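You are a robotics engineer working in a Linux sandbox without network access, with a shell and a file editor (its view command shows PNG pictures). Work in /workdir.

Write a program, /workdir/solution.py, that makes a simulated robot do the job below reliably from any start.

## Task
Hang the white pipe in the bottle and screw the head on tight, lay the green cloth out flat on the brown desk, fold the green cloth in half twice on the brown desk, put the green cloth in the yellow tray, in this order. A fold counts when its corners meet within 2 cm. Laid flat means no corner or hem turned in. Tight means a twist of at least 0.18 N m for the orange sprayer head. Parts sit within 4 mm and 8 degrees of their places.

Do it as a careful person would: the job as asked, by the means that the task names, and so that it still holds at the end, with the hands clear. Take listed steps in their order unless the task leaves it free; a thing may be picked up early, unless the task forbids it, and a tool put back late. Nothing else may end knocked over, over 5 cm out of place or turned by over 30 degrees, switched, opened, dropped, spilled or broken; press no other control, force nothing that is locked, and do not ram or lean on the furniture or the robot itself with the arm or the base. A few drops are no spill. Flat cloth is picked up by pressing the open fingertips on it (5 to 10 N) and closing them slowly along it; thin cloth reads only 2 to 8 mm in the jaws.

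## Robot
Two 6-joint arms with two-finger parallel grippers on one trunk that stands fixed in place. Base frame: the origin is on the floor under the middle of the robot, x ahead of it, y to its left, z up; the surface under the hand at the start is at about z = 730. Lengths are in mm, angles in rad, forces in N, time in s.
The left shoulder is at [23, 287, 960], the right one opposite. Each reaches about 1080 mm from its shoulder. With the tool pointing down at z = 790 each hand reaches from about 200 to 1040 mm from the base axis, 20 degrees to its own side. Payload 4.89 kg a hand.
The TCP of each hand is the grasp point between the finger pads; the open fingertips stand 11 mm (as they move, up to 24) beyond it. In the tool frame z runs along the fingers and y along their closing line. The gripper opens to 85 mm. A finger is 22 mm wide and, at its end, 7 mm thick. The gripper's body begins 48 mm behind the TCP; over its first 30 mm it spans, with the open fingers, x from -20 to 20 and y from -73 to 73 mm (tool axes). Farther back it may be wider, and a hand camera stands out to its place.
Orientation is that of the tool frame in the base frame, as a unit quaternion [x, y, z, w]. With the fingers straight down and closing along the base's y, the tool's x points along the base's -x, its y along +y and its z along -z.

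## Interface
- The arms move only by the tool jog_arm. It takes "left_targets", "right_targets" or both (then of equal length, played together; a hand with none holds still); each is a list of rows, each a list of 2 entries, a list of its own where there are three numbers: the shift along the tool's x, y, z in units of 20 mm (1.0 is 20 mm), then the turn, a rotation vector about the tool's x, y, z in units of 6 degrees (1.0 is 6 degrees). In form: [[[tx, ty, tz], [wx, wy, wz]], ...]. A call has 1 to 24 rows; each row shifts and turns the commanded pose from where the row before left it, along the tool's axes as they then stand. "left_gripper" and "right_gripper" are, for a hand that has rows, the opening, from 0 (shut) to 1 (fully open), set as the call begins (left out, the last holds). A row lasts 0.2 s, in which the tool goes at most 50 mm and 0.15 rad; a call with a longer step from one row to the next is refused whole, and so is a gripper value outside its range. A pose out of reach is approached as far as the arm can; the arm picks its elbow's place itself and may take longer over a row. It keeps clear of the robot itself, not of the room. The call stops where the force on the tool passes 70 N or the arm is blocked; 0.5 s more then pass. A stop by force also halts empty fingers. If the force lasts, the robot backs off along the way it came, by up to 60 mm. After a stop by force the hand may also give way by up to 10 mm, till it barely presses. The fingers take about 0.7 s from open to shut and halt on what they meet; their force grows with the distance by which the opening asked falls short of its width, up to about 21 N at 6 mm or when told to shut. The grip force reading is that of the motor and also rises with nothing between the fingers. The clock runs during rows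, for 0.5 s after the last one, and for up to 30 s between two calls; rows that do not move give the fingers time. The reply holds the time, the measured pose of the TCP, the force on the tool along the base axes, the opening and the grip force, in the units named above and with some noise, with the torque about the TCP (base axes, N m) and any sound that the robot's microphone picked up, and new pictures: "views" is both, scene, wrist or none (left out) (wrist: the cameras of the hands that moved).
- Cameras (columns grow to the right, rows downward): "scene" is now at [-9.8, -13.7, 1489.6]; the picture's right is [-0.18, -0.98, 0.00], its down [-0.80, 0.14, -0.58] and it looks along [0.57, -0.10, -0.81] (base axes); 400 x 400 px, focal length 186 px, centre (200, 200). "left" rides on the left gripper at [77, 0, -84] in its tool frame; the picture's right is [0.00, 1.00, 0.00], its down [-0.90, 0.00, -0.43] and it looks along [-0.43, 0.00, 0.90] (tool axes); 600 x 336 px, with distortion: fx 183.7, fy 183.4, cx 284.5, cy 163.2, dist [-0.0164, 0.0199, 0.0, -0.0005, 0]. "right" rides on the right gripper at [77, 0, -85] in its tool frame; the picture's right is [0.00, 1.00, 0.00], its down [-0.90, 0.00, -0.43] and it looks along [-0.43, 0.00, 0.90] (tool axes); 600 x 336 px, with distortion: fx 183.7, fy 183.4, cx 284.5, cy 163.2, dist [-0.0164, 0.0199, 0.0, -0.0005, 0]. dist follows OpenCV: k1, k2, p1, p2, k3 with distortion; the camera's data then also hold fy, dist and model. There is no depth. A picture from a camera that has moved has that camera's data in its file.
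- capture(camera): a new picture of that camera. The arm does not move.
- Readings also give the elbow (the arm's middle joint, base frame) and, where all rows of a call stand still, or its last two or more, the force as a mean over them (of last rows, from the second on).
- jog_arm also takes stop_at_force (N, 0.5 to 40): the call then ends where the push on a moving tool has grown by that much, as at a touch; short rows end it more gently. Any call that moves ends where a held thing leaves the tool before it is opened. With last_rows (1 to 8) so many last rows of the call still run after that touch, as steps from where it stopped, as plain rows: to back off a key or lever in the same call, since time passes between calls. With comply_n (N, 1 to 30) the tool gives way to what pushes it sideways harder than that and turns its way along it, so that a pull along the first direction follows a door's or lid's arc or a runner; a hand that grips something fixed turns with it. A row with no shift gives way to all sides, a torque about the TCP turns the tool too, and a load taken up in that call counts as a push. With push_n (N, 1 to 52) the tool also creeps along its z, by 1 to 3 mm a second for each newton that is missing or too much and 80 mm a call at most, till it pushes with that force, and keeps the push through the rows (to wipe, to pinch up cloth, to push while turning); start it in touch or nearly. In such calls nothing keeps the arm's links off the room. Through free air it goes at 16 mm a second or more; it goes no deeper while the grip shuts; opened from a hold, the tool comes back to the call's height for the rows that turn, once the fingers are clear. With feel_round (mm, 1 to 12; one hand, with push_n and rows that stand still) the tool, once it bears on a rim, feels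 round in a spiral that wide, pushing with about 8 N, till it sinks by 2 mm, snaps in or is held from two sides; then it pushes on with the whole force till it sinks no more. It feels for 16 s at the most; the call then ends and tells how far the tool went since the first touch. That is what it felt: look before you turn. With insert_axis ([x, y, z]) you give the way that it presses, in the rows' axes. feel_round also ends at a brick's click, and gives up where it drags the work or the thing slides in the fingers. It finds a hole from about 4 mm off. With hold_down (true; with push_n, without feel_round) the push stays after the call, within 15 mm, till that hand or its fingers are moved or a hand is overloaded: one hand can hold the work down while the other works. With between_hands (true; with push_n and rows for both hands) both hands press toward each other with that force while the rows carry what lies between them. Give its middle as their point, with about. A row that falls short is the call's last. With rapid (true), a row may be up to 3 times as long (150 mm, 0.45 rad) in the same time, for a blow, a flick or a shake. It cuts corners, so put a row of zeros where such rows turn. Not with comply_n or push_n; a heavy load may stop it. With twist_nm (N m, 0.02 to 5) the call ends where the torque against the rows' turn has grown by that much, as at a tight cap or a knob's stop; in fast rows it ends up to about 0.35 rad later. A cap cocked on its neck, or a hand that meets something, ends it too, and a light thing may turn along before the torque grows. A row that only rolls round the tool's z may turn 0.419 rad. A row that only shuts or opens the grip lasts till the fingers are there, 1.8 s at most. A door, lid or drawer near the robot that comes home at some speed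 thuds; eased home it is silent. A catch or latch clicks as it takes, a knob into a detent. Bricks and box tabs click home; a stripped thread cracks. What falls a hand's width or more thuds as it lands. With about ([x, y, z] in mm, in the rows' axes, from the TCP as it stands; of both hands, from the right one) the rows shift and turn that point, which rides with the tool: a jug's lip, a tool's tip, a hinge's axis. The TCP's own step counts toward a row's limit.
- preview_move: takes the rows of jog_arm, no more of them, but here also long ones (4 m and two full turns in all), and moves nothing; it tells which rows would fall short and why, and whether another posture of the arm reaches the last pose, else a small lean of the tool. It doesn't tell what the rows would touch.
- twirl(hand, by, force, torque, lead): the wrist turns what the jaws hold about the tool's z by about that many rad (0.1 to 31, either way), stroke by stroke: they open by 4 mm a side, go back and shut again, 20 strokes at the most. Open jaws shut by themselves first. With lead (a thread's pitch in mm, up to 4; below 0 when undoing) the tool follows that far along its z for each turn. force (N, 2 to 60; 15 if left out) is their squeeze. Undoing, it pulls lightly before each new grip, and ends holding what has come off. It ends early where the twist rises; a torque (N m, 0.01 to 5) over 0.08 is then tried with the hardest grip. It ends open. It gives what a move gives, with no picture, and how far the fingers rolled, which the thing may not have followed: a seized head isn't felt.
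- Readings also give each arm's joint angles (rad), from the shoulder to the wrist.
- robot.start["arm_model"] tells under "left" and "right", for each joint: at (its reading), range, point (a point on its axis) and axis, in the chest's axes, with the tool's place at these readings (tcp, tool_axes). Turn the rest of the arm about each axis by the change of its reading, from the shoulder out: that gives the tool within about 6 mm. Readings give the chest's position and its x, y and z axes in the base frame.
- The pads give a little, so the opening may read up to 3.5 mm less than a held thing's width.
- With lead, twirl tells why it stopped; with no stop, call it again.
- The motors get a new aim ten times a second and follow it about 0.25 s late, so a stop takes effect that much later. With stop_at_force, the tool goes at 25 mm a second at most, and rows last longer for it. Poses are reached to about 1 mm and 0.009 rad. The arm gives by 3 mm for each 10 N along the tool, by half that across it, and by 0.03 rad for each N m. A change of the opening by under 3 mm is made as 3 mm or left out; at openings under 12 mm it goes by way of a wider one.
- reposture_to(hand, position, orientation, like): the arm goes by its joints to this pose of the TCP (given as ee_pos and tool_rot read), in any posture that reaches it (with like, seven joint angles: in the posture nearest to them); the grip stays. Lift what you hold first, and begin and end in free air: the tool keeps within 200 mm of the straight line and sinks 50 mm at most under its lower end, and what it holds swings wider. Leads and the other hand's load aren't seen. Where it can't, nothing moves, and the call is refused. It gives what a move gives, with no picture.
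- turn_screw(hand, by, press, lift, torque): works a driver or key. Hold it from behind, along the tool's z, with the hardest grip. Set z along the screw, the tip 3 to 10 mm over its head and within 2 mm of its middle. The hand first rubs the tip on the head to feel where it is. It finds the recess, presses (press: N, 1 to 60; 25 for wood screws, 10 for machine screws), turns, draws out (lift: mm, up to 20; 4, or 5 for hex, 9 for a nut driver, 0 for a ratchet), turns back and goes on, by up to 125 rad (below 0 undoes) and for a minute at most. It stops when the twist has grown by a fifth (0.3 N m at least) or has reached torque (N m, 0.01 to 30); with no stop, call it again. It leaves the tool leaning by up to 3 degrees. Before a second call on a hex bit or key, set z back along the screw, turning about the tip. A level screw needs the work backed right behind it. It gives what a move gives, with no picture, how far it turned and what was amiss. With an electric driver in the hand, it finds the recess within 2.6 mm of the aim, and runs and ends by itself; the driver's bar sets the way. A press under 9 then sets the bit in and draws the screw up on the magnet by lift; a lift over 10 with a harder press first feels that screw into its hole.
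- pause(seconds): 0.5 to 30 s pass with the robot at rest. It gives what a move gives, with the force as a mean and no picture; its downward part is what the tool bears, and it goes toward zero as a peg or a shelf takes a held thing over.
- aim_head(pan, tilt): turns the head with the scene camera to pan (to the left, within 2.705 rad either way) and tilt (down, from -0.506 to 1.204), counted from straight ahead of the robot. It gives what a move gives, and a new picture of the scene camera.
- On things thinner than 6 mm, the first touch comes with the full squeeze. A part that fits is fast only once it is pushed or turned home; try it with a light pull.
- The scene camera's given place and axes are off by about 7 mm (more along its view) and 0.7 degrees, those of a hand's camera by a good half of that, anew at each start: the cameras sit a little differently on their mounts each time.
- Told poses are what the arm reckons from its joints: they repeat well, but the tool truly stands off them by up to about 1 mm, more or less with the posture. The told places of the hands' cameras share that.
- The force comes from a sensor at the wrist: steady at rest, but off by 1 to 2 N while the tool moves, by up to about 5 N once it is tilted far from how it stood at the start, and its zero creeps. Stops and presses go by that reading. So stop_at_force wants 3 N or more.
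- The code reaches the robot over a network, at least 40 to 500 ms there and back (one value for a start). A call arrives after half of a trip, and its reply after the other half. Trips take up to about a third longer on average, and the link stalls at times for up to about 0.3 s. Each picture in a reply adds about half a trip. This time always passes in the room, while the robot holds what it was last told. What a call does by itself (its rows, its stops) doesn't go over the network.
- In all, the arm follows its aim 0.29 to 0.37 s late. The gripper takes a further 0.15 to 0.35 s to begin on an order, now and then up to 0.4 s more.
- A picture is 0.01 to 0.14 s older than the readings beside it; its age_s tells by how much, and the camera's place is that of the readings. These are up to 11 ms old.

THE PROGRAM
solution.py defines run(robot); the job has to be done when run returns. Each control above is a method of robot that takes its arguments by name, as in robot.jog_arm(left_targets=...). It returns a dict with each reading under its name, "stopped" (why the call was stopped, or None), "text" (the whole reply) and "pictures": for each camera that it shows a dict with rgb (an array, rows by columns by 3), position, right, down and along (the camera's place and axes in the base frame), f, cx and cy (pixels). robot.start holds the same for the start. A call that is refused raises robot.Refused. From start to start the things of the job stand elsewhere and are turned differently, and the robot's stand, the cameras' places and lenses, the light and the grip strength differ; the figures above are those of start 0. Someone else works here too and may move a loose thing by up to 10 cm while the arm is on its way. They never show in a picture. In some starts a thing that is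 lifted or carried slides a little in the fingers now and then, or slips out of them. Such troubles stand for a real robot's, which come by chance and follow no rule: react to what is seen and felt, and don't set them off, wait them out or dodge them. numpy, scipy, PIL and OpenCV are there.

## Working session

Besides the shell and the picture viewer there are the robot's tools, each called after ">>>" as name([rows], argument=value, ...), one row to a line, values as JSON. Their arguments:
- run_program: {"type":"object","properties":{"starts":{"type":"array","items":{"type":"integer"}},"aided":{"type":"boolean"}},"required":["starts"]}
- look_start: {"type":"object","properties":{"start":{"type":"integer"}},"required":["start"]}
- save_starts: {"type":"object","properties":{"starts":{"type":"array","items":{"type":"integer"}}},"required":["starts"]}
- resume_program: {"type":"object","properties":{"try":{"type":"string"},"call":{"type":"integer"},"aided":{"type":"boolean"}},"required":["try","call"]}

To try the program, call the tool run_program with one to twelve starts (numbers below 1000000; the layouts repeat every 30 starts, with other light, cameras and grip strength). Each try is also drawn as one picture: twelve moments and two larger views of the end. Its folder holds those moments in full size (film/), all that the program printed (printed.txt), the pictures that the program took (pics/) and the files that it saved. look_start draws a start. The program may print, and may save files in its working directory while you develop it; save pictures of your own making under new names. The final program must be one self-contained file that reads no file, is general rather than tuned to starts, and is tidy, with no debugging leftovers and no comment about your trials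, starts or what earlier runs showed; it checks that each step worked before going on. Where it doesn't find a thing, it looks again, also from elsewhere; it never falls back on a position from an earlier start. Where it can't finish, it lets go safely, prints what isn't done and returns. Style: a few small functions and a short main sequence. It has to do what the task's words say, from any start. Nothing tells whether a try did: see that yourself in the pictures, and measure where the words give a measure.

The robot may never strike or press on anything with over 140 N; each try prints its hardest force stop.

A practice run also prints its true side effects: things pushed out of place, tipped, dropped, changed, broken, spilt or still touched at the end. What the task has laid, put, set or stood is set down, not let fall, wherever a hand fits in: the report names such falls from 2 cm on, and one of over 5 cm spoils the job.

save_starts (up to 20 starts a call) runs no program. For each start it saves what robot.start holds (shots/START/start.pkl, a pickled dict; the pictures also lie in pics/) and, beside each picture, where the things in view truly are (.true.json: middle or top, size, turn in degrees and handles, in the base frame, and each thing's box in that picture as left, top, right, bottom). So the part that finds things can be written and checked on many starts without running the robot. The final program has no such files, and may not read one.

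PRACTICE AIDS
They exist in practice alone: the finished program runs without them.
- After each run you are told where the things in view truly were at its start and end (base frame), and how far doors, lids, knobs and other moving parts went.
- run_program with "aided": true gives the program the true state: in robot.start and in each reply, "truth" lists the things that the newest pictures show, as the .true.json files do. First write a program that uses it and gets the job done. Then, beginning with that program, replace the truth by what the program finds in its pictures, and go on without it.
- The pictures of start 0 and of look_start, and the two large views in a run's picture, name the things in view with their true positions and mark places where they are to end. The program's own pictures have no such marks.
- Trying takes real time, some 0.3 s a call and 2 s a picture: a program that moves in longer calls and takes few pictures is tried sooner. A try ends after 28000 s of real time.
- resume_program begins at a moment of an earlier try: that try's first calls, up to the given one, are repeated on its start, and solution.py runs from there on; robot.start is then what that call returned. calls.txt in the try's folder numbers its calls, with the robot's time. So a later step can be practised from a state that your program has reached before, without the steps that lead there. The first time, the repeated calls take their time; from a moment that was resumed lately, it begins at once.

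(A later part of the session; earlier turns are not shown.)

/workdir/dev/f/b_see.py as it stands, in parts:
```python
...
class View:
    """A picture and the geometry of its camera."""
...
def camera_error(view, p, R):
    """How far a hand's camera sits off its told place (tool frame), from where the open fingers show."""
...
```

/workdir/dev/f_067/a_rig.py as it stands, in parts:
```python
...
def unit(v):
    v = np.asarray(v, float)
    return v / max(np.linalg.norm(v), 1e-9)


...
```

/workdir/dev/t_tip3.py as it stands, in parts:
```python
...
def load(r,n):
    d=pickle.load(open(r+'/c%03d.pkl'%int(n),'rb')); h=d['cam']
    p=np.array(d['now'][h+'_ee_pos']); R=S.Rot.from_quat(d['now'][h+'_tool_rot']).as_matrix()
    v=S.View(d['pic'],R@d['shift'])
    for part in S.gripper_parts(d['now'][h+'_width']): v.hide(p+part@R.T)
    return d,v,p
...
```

View /workdir/tmp/m.png

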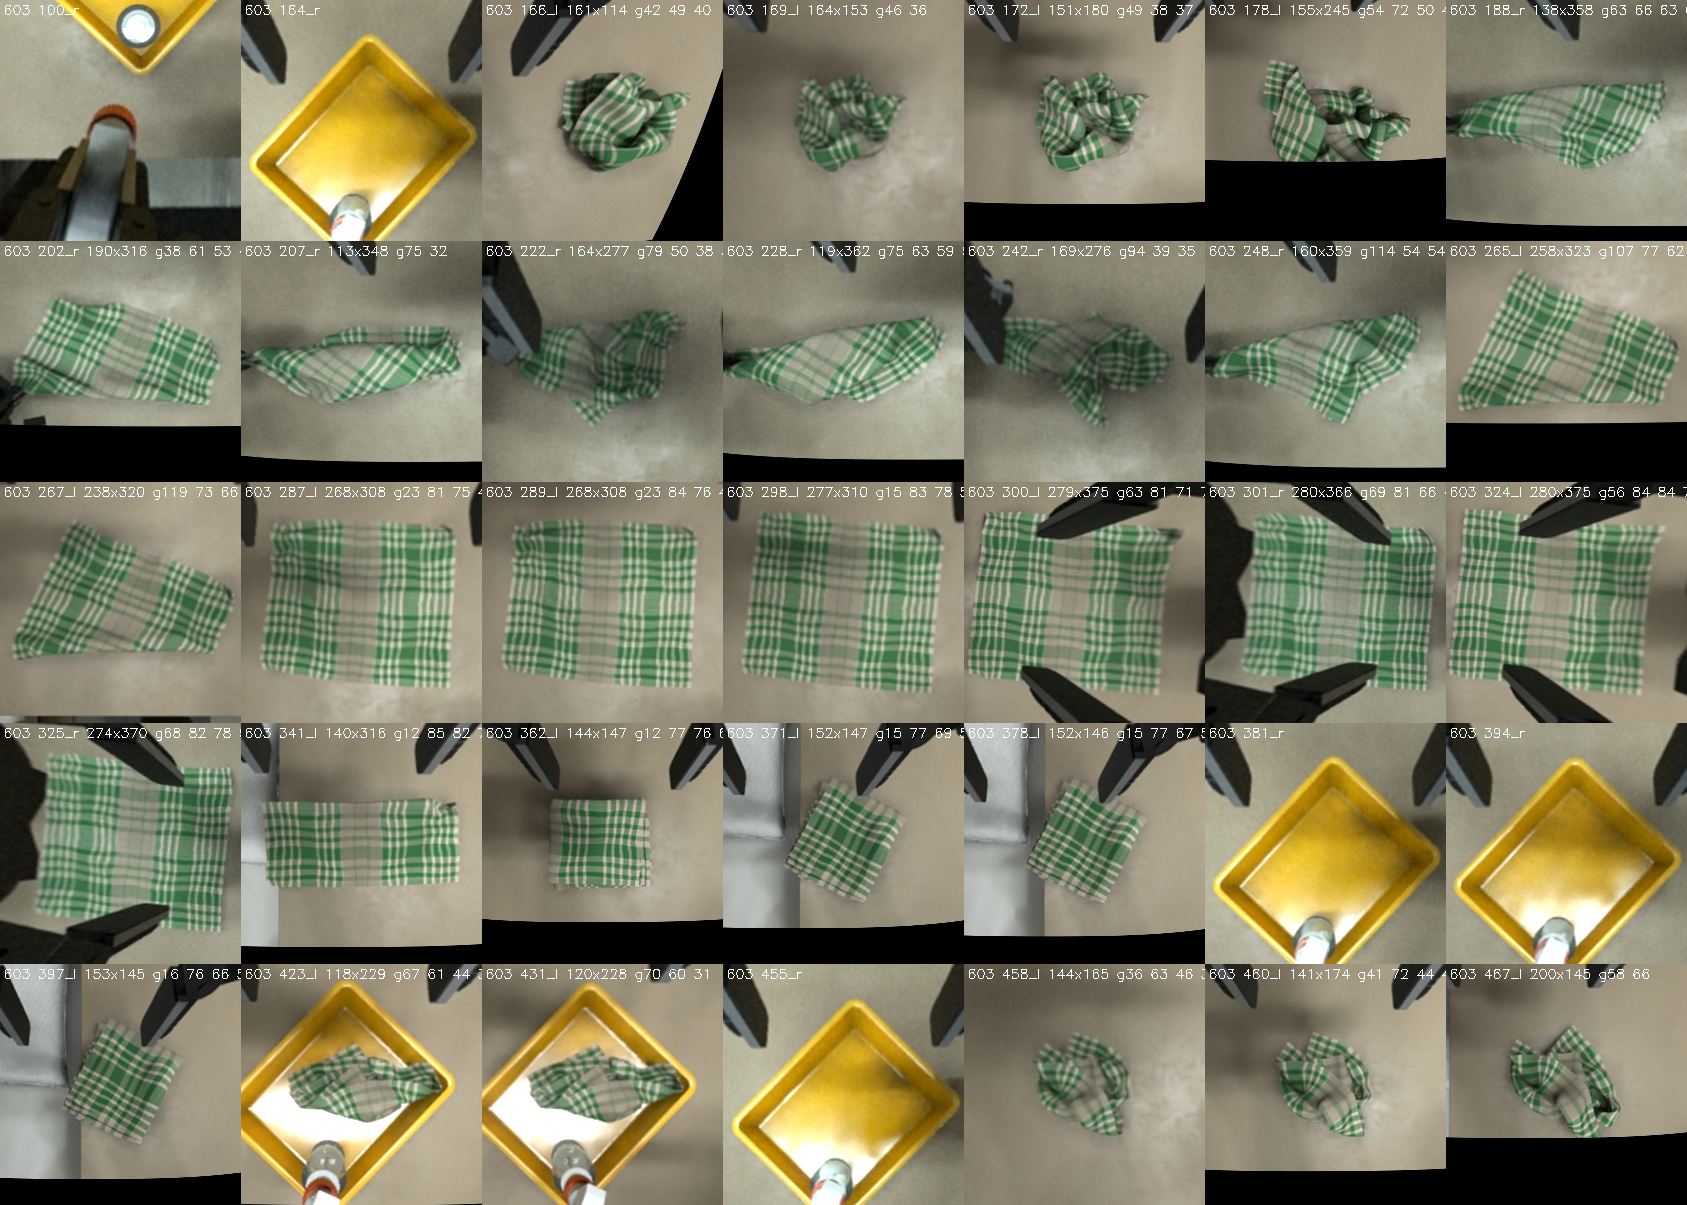

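```bash
cd /workdir/dev; python3 t_fin.py 200 0.6 7 068/603/53:; cp ../tmp/m.png ../tmp/m1.png; ls ../runs/068_start603/film; sed -n 368,400p ../runs/068_start603/calls.txt | tr '\n' ';'; echo; for s in 600 601 602 604 605 606 607 608 609 610 611; do echo $s $(ls ../runs/068_start$s/pics | grep png | tail -16 | sed 's/.png//; s/_left/l/; s/_right/r/' ); done
```

```text
00_0s.png
01_51s.png
02_105s.png
03_174s.png
04_274s.png
05_431s.png
06_703s.png
07_872s.png
08_1079s.png
09_1334s.png
10_1647s.png
11_1956s.png
368 859.7 s jog_arm;369 861.6 s jog_arm;370 867.1 s jog_arm;371 867.4 s capture;372 869.4 s jog_arm;373 870.7 s jog_arm;374 872.0 s jog_arm;375 875.9 s jog_arm;376 878.2 s jog_arm;377 881.7 s jog_arm;378 882.1 s capture;379 888.2 s jog_arm;380 891.4 s jog_arm;381 893.6 s jog_arm;382 896.8 s jog_arm;383 898.1 s jog_arm;384 903.9 s jog_arm;385 909.6 s jog_arm;386 914.9 s jog_arm;387 916.8 s jog_arm;388 918.3 s jog_arm;389 923.5 s jog_arm;390 926.8 s jog_arm;391 927.9 s jog_arm;392 930.7 s jog_arm;393 932.8 s jog_arm;394 938.5 s jog_arm;395 939.9 s jog_arm;396 942.2 s jog_arm;397 943.8 s jog_arm;398 945.3 s jog_arm;399 947.7 s jog_arm;400 948.8 s jog_arm;
600 228r 244l 253l 255l 256r 280l 281r 297l 318l 327l 330r 343r 346l 372l 377r 390r
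601 223l 232l 234l 235r 259l 260r 276l 298l 306l 314l 317r 330r 333l 359l 364r 377r
602 218l 220l 229l 231l 232r 256l 257r 274l 295l 304l 307r 320r 323l 349l 354r 365r
604 299r 314l 323l 325l 326r 349l 350r 367l 388l 396l 399r 412r 415l 441l 447r 459r
605 202r 218l 227l 229l 230r 254l 255r 271l 293l 301l 305r 317r 320l 346l 352r 364r
606 203r 219l 228l 230l 231r 255l 256r 272l 294l 302l 305r 318r 321l 347l 352r 365r
607 202r 217l 226l 228l 229r 253l 254r 271l 292l 301l 304r 317r 320l 346l 351r 364r
608 232r 247l 256l 258l 259r 283l 284r 300l 322l 330l 333r 346r 349l 375l 380r 393r
609 191r 207l 216l 218l 219r 243l 244r 261l 282l 291l 294r 307r 310l 336l 341r 354r
610 237r 252l 261l 263l 264r 288l 289r 305l 326l 335l 338r 351r 354l 381l 386r 399r
611 197r 213l 222l 224l 225r 249l 250r 266l 288l 297l 300r 312r 316l 341l 347r 359r
```

View /workdir/tmp/m1.png

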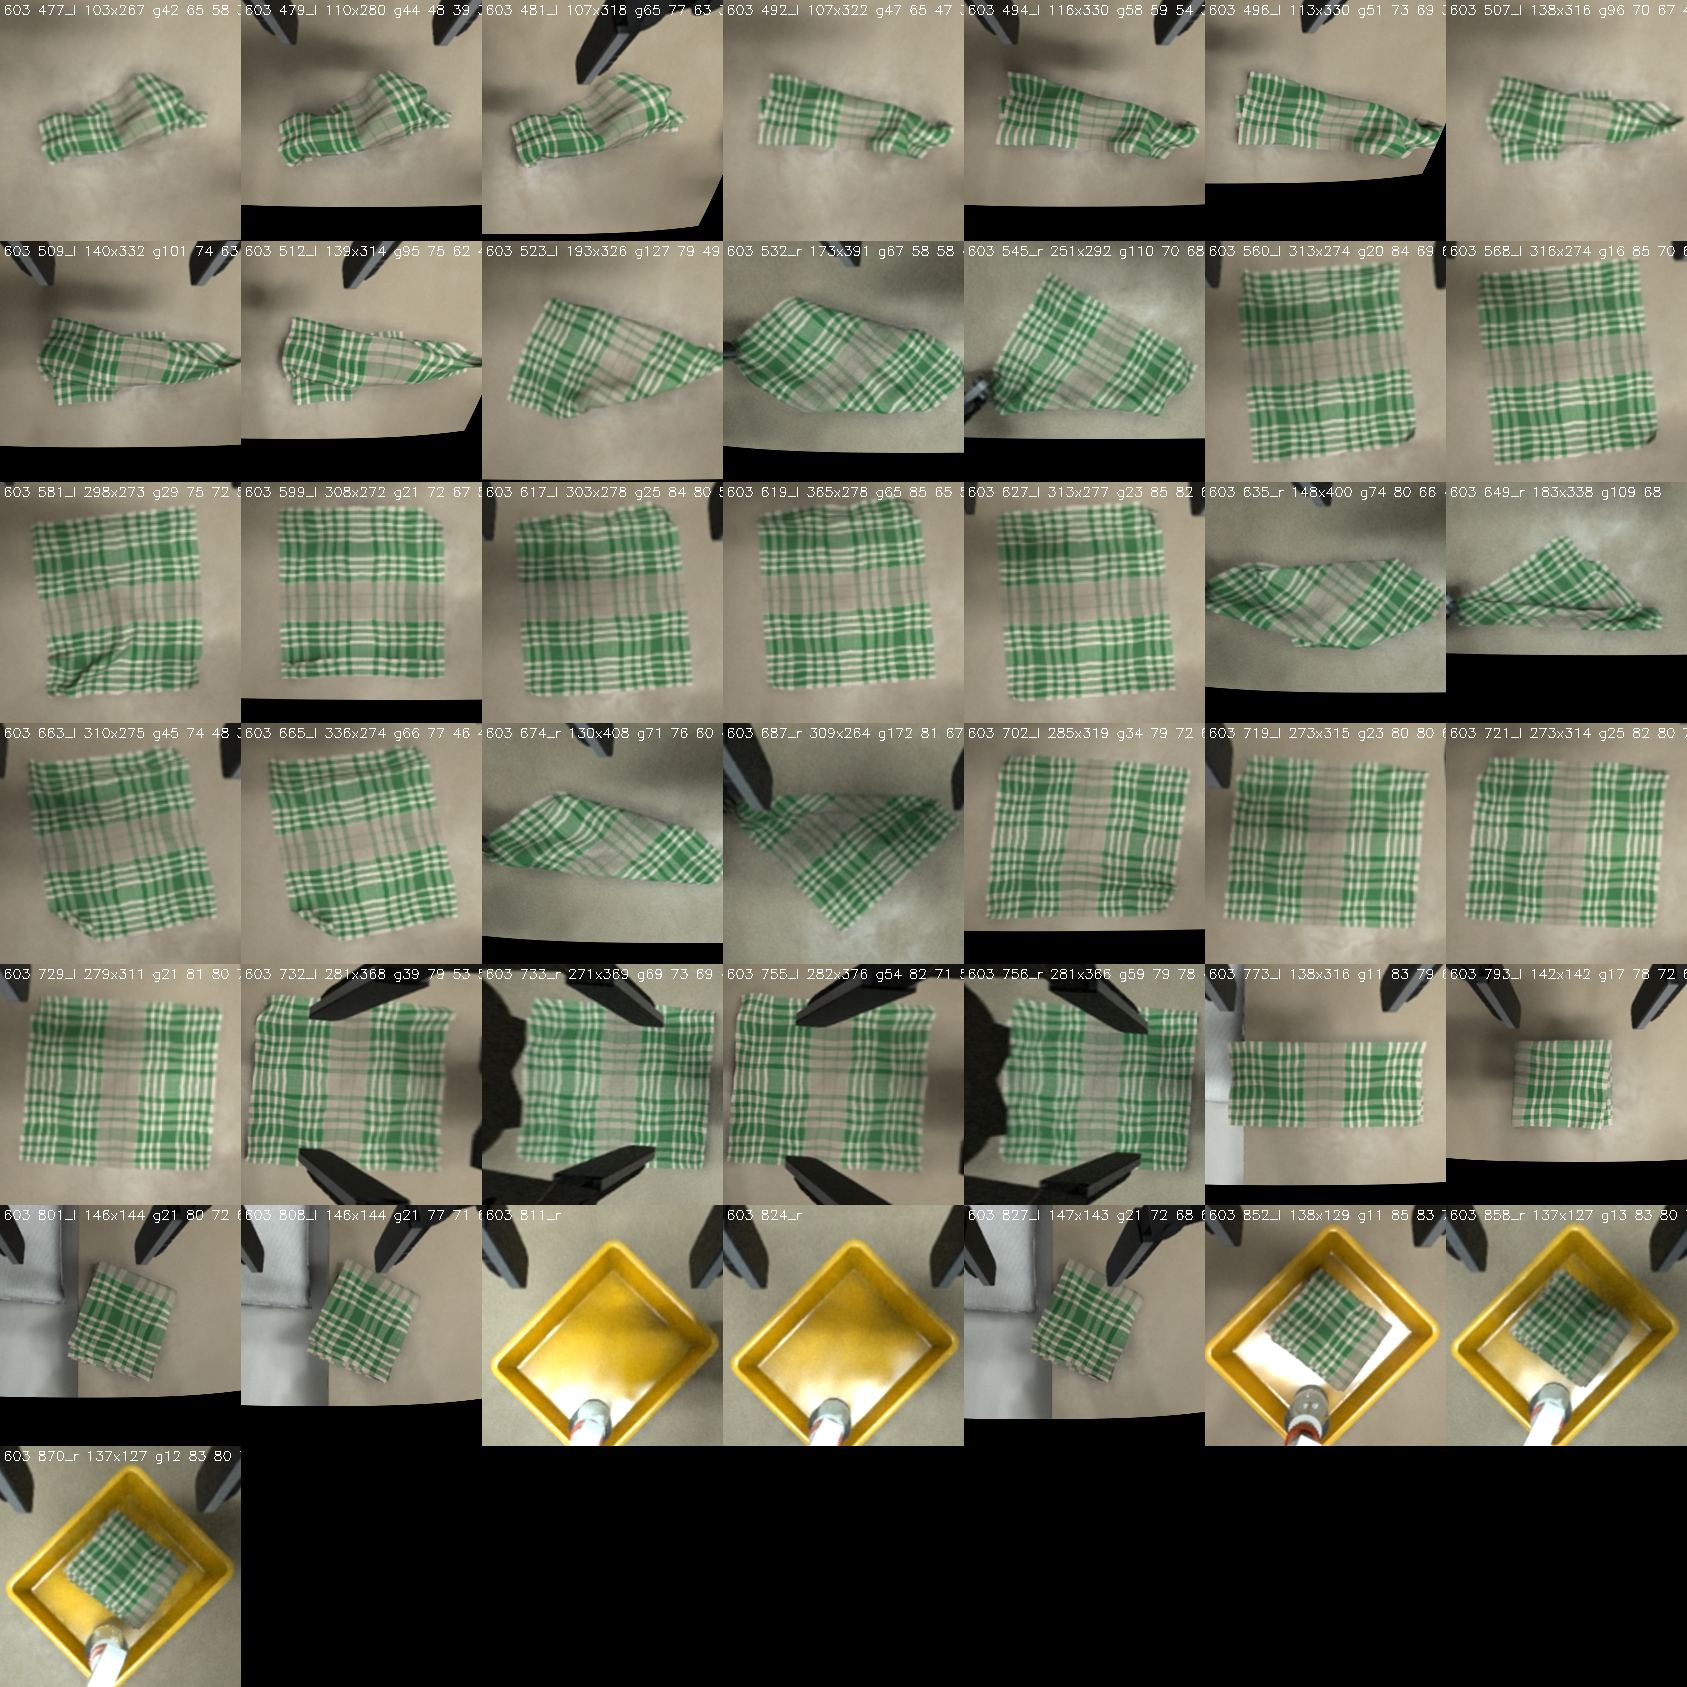

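```bash
cd /workdir/dev; python3 t_fin.py 200 0.7 6 068/600/280,281,297,318,346,372 068/601/259,260,276,298,333,359 068/602/256,257,274,295,323,349 068/604/349,350,367,388,415,441 068/605/254,255,271,293,320,346 068/606/255,256,272,294,321,347; cp ../tmp/m.png ../tmp/m1.png;  python3 t_fin.py 200 0.7 6 068/607/253,254,271,292,320,346 068/608/283,284,300,322,349,375 068/609/243,244,261,282,310,336 068/610/288,289,305,326,354,381 068/611/249,250,266,288,316,341; cp ../tmp/m.png ../tmp/m2.png
```

```text
(no output)
```

View /workdir/tmp/m1.png

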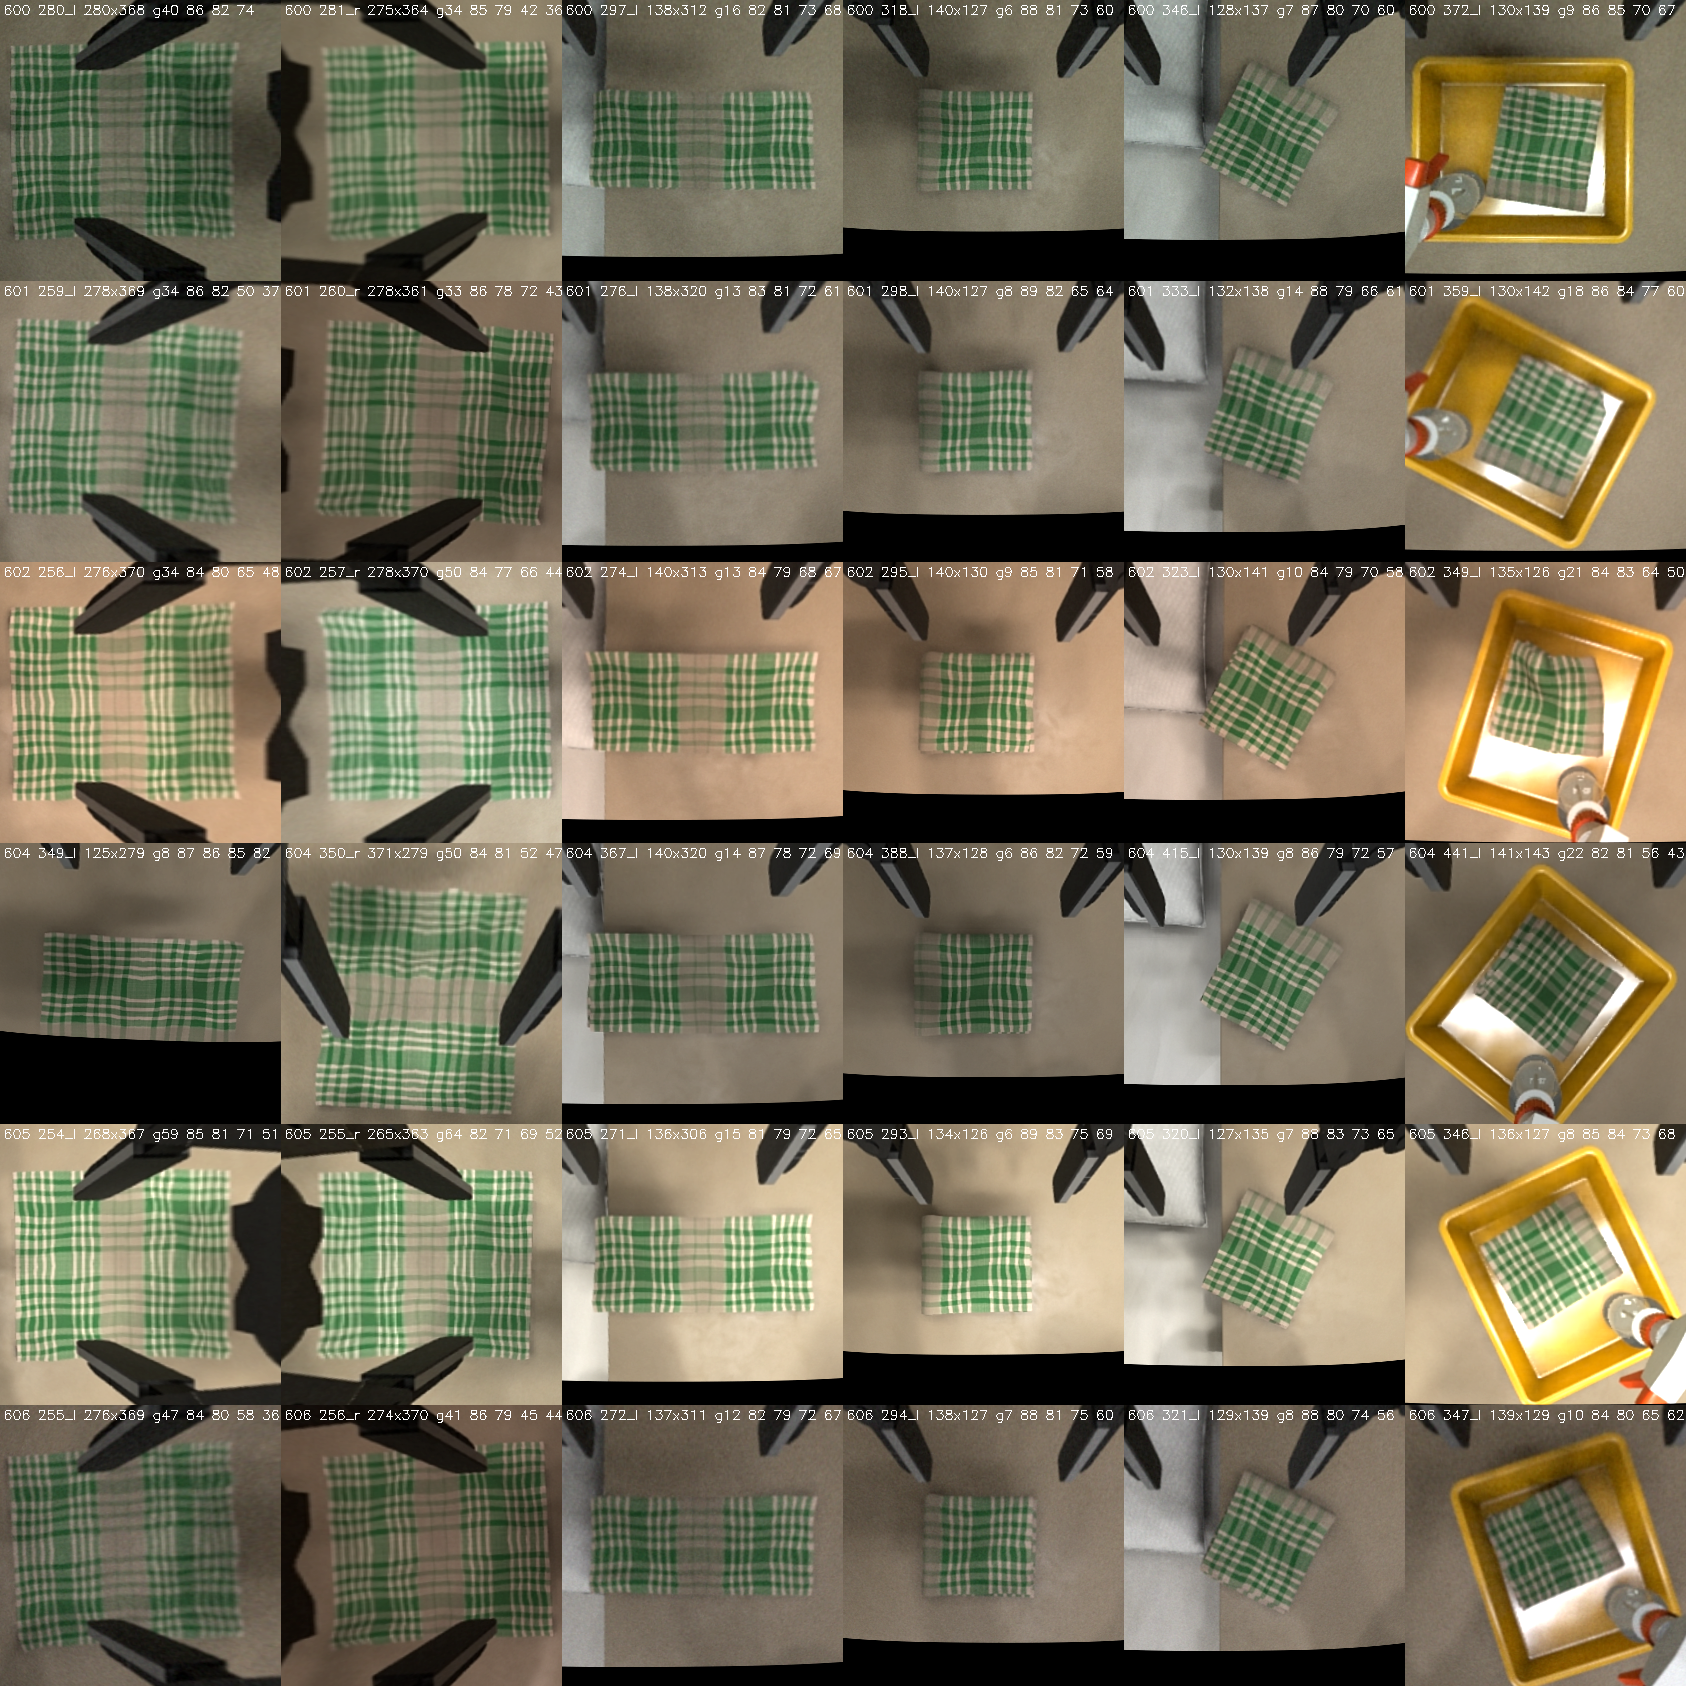

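View /workdir/tmp/m2.png

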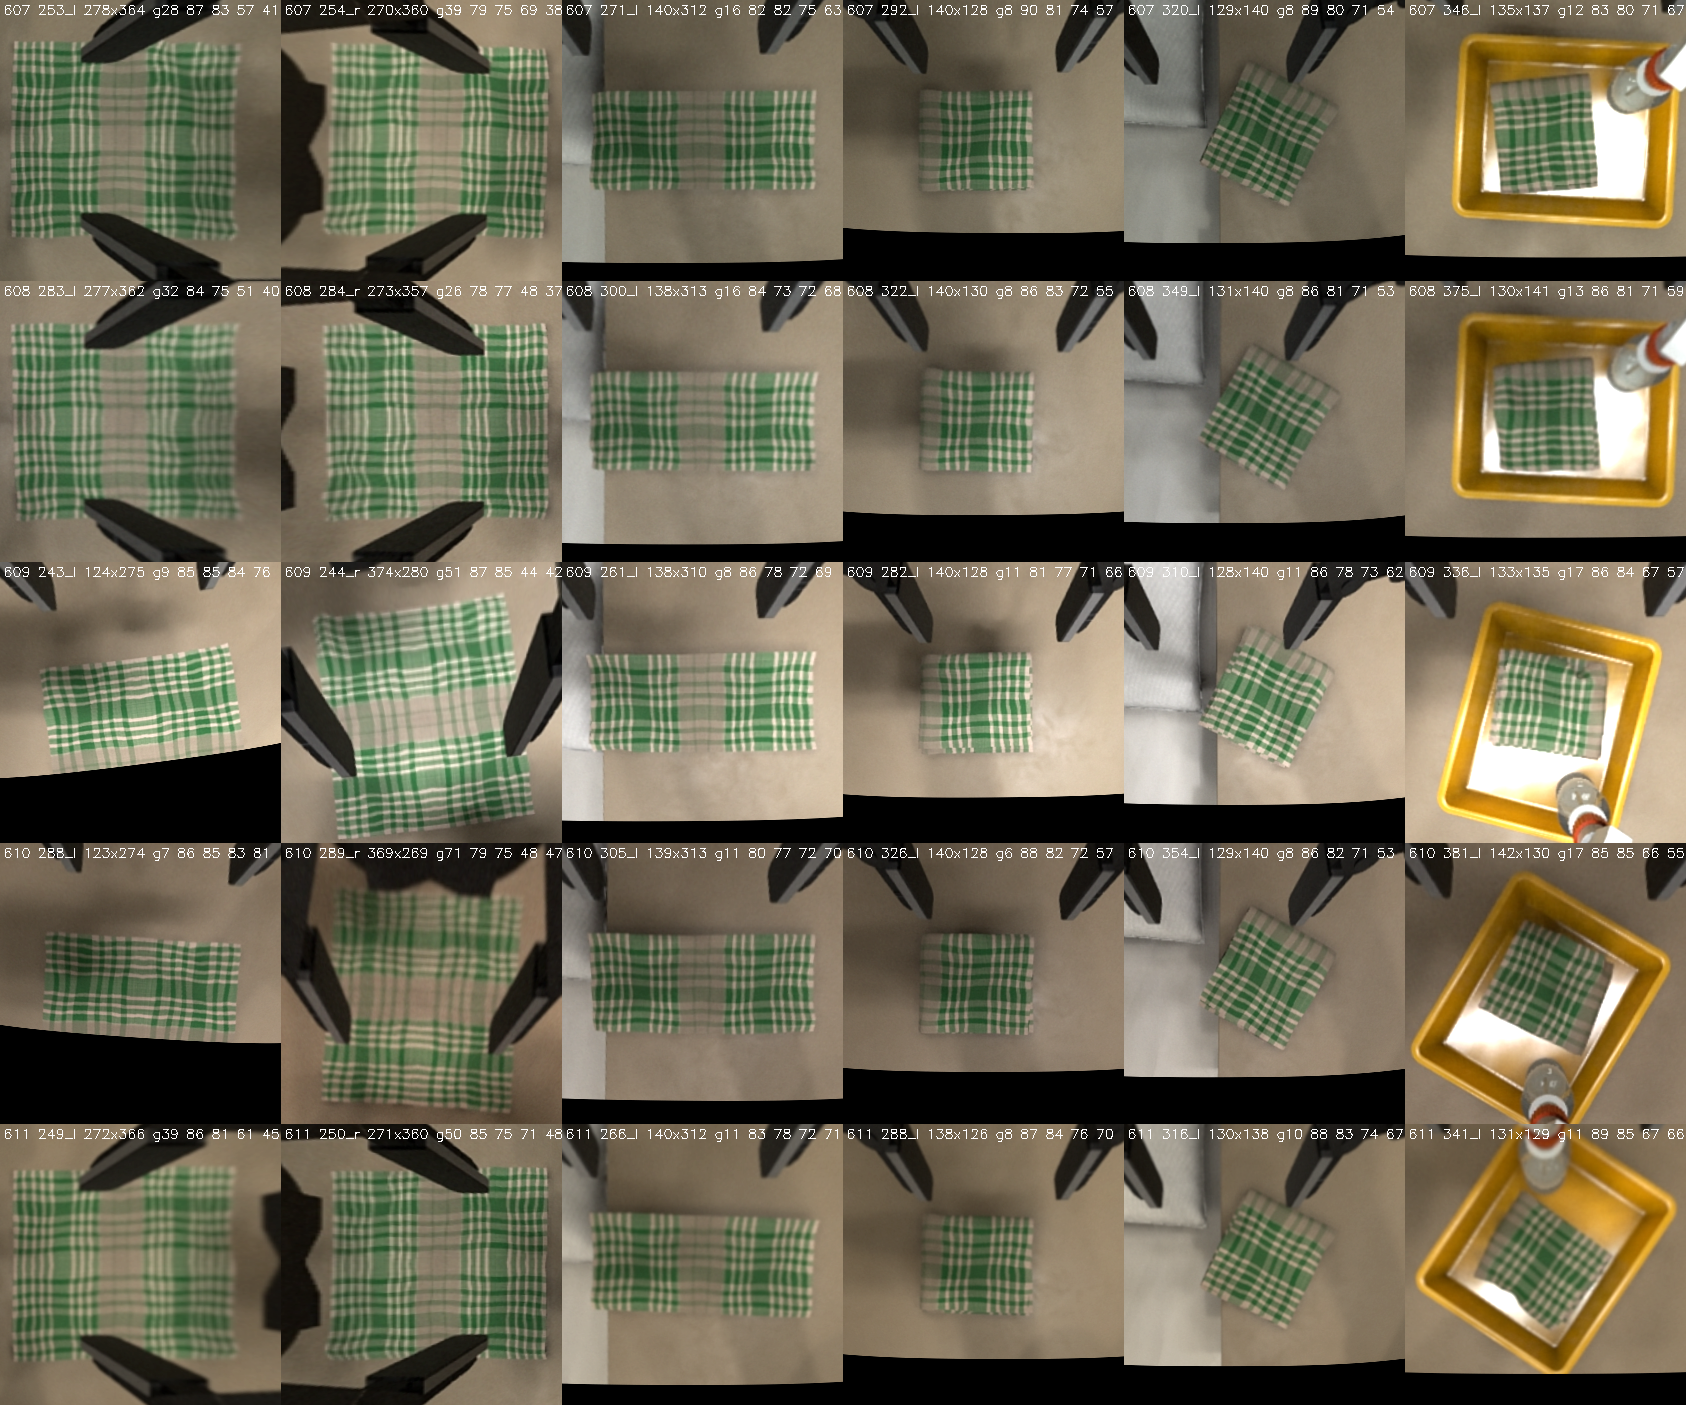

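```bash
cd /workdir/dev; for r in 058 059 060 061 062 063 064 065 067; do python3 s.py $r f 2>/dev/null | python3 -c "
import sys,re
for l in sys.stdin:
    for m in re.finditer(r'over(\d+) h\S+ \S+ s (.*?) > (.*?) w([\d.]+) clamp max(\d+).*?(?:air max(\d+).*?T max(\d+) .*?\[(\S+ g\d+)\]|AGAIN)',l):
        print('$r',l[:3],'over',m[1],'w',m[4],'clamp',m[5],'air',m[6],'T',m[7],m[8],'|',m[2][-40:])
"; done
```

```text
067 400 over 25 w 4.0 clamp 15 air 18 T 11 138x130 g13 | 33/-1 32/1 33/-6 35/-6
067 401 over 26 w 4.4 clamp 5 air 5 T 8 136x128 g13 | 29/-5 27/-9 28/2 31/-4
067 402 over 24 w 4.4 clamp 8 air 10 T 10 130x139 g11 | 29/8 27/10 25/-3 28/-2
067 430 over 27 w 3.9 clamp 10 air 13 T 16 139x130 g10 | 29/-2 29/-2 26/-15 33/-6
067 431 over 22 w 4.0 clamp 6 air 5 T 9 138x128 g7 | 29/-5 26/-6 26/10 27/-1
067 433 over 24 w 3.9 clamp 15 air 18 T 21 128x142 g8 | 34/1 29/4 26/-4 33/-4
067 434 over 23 w 3.8 clamp 27 air 24 T 29 139x131 g11 | 25/16 28/3 27/-3 2/3
067 436 over 28 w 4.4 clamp 5 air 6 T 8 129x135 g9 | 32/-1 27/-13 29/3 33/0
067 438 over 26 w 4.3 clamp 19 air 23 T 11 130x137 g13 | 22/18 25/9 26/-12 20/-13
067 448 over 26 w 4.0 clamp 4 air 8 T 16 131x141 g13 | 28/3 26/-2 30/-6 26/-6
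```

```bash
cd /workdir/dev; for r in 051 052 053 054 055 056 057 058 059 060 061 062 063 064 065 067; do python3 s.py $r f 2>/dev/null | python3 -c "
import sys,re
for l in sys.stdin:
    for m in re.finditer(r' w([\d.]+) clamp max(\d+)(.*?)(?:END|AGAIN|\$)',l):
        T=re.findall(r' T max(\d+)',m[3]); a=re.findall(r'air max(\d+)',m[3])
        print('$r/%s w%s c%s a%s T%s'%(l[:3],m[1],m[2],*(a or '-'),*(T[-1:] or '-')))
"; done | sort -k2,2 | awk '{printf "%s | ",$0; if(NR%4==0) print ""}'; echo; cd /workdir/runs/068_start603; python3 -c "
import json;print(json.load(open('pics/423_left.json')))"; sed -n 345,372p calls.txt | tr '\n' ';'
```

```text
067/434 w3.8 c27 a24 T29 | 067/430 w3.9 c10 a13 T16 | 067/433 w3.9 c15 a18 T21 | 067/400 w4.0 c15 a18 T11 | 
067/431 w4.0 c6 a5 T9 | 067/448 w4.0 c4 a8 T16 | 067/438 w4.3 c19 a23 T11 | 067/401 w4.4 c5 a5 T8 | 
067/402 w4.4 c8 a10 T10 | 067/436 w4.4 c5 a6 T8 | 
{'position': [494.3, -24.9, 1081.2], 'right': [0.0032, 1.0, -0.0043], 'down': [0.969, -0.0021, 0.247], 'along': [0.247, -0.0049, -0.969], 'f': 183.7, 'cx': 284.5, 'cy': 163.2, 'fy': 183.4, 'dist': [-0.0164, 0.0199, 0.0, -0.0005, 0], 'model': 'radial', 'age_s': 0.043}
345 801.9 s jog_arm;346 802.2 s capture;347 805.3 s jog_arm;348 806.8 s jog_arm;349 808.0 s jog_arm;350 810.9 s jog_arm;351 813.1 s jog_arm;352 815.4 s jog_arm;353 821.2 s jog_arm;354 826.9 s jog_arm;355 828.2 s jog_arm;356 834.0 s jog_arm;357 838.9 s jog_arm;358 840.9 s jog_arm;359 842.6 s jog_arm;360 844.7 s jog_arm;361 847.7 s jog_arm;362 850.1 s jog_arm;363 851.2 s jog_arm;364 852.6 s jog_arm;365 854.7 s jog_arm;366 857.2 s jog_arm;367 858.3 s jog_arm;368 859.7 s jog_arm;369 861.6 s jog_arm;370 867.1 s jog_arm;371 867.4 s capture;372 869.4 s jog_arm;
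```

```bash
cd /workdir/dev; python3 t_fin.py 110 2.5 3 068/603/341,362,397 068/603/773,793,827; cp ../tmp/m.png ../tmp/m1.png
```

```text
(no output)
```

View /workdir/tmp/m1.png

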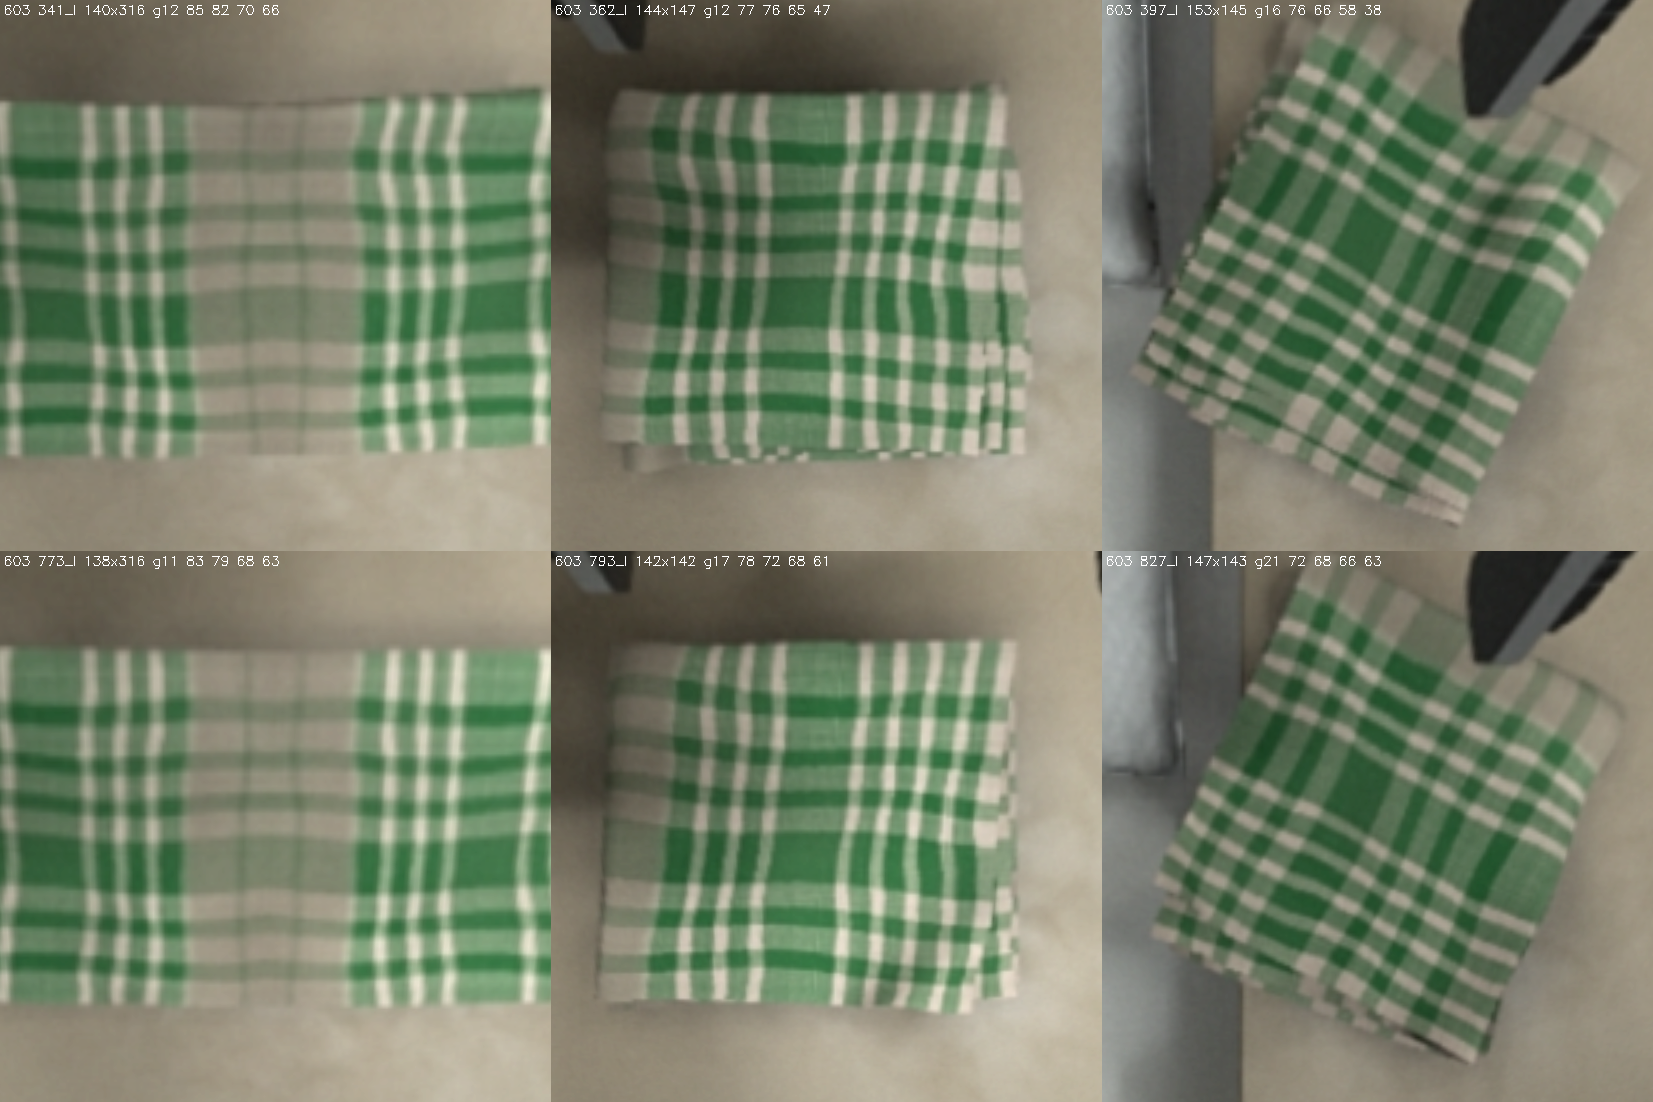

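```bash
cd /workdir/runs; python3 - <<'E'
import glob,re
for s in range(600,612):
    L=[l.split() for l in open(f'068_start{s}/calls.txt')]
    t=[float(l[1]) for l in L]; caps=[i for i,l in enumerate(L) if l[3]=='capture']
    pics=sorted(f.split('/')[-1][:-4] for f in glob.glob(f'068_start{s}/pics/*.png'))[3:]
    assert len(pics)==len(caps)
    # strip pictures: left picture following a left,right pair, twice
    for k,p in enumerate(pics):
        n=lambda q:int(pics[q][:3])
        if k>4 and k+1<len(pics) and pics[k-1].endswith('right') and n(k-1)-n(k-2)==1 and n(k-3)-n(k-4)==1 and pics[k-3].endswith('right'):
            a,b=caps[k],caps[k+1]
            print(s,p,' '.join('%.1f'%(t[i]-t[i-1]) for i in range(a+1,b+1)))
E
cd ../dev; python3 - <<'E'
import sys,json,glob,numpy as np
sys.path.insert(0,'.'); import final_068 as S
from PIL import Image
def V(s,n):
    f=glob.glob(f'/workdir/runs/068_start{s}/pics/{n}*.png')[0]; j=json.load(open(f[:-4]+'.json')); j['rgb']=np.array(Image.open(f).convert('RGB')); return S.View(j)
R0=S.Rot.from_quat([-0.001,1,0,0]).as_matrix()
for s in range(600,612):
    v=V(s,'000_left'); R=np.column_stack([S.unit(-0.9*v.axes[1]-0.43*v.axes[2]),v.axes[0],S.unit(-0.43*v.axes[1]+0.9*v.axes[2])]); p=v.eye-R@np.array([77,0,-84.])
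    print(s,S.camera_error(v,p,R).round(1), v.focal)
E
```

```text
600 297_left 3.5 2.2 0.9 2.7 1.9 2.1 5.6 1.5 1.8 1.5 3.3 2.5 1.0 1.1 1.9 2.4 1.0 1.1 1.9 0.1
601 276_left 3.3 2.1 0.8 2.6 1.9 2.2 5.5 1.4 1.1 1.4 3.3 2.4 0.8 1.0 1.9 2.4 0.9 1.0 1.8 0.1
602 274_left 2.7 1.4 1.0 2.7 2.0 2.2 5.6 1.5 1.2 1.6 3.4 2.6 0.9 1.2 2.0 2.5 1.0 1.2 1.9 0.2
603 341_left 3.0 1.5 1.2 2.9 2.1 2.2 5.8 1.6 1.3 1.7 3.5 2.7 1.1 1.3 2.1 2.7 1.1 1.3 2.1 0.4
603 773_left 3.1 1.5 1.1 2.9 2.1 2.3 5.8 1.6 1.9 1.8 3.5 2.7 1.1 1.3 2.2 2.6 1.1 1.3 2.2 0.3
604 367_left 3.2 1.7 1.3 3.0 2.3 2.6 6.0 2.0 1.4 1.9 3.7 2.7 1.3 1.5 2.3 2.9 1.2 1.5 2.3 0.4
605 271_left 2.6 1.4 0.9 2.7 2.0 1.9 5.6 1.6 1.1 1.5 3.4 2.4 0.9 1.2 1.9 2.5 0.9 1.2 1.9 0.1
606 272_left 2.8 1.3 1.0 2.8 1.9 2.2 5.6 1.4 1.2 1.5 3.4 2.5 1.0 1.2 1.9 2.6 0.9 1.2 1.9 0.2
607 271_left 2.9 1.3 1.1 2.7 2.0 2.2 5.7 1.6 1.1 1.6 3.4 2.6 1.0 1.2 2.0 2.5 1.0 1.2 1.9 0.1
608 300_left 2.8 1.4 1.0 2.7 2.0 2.2 5.6 1.7 1.9 1.6 3.4 2.4 0.9 1.2 2.0 2.6 1.0 1.1 2.0 0.1
609 261_left 2.6 1.3 0.9 2.7 1.9 2.1 5.6 1.7 1.7 1.5 3.3 2.5 1.0 1.1 1.9 2.5 0.9 1.1 1.9 0.1
610 305_left 2.9 1.5 1.0 2.9 2.0 2.5 5.7 1.7 1.9 1.7 3.4 2.7 1.0 1.3 2.1 2.6 1.0 1.3 2.1 0.2
611 266_left 2.6 1.3 0.9 2.7 1.9 2.1 5.6 1.3 1.8 1.5 3.3 2.5 0.9 1.1 1.9 2.5 0.9 1.1 2.0 0.0
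600 [-1.5  1.  -1.1] [183.7 183.4]
601 [3.7 1.6 0.1] [183.7 183.4]
602 [-2.4  0.1 -0.8] [183.7 183.4]
603 [-2.1  2.1  0.9] [183.7 183.4]
604 [-0.2  6.1  2.2] [183.7 183.4]
605 [ 0.3  0.  -6.8] [183.7 183.4]
606 [ 2.7  0.5 -0.4] [183.7 183.4]
607 [ 2.2 -1.3  0. ] [183.7 183.4]
608 [3.4 0.  0.6] [183.7 183.4]
609 [ 1.2  1.  -3.7] [183.7 183.4]
610 [-3.   4.5 -1.6] [183.7 183.4]
611 [ 3.4  0.5 -3.5] [183.7 183.4]
```

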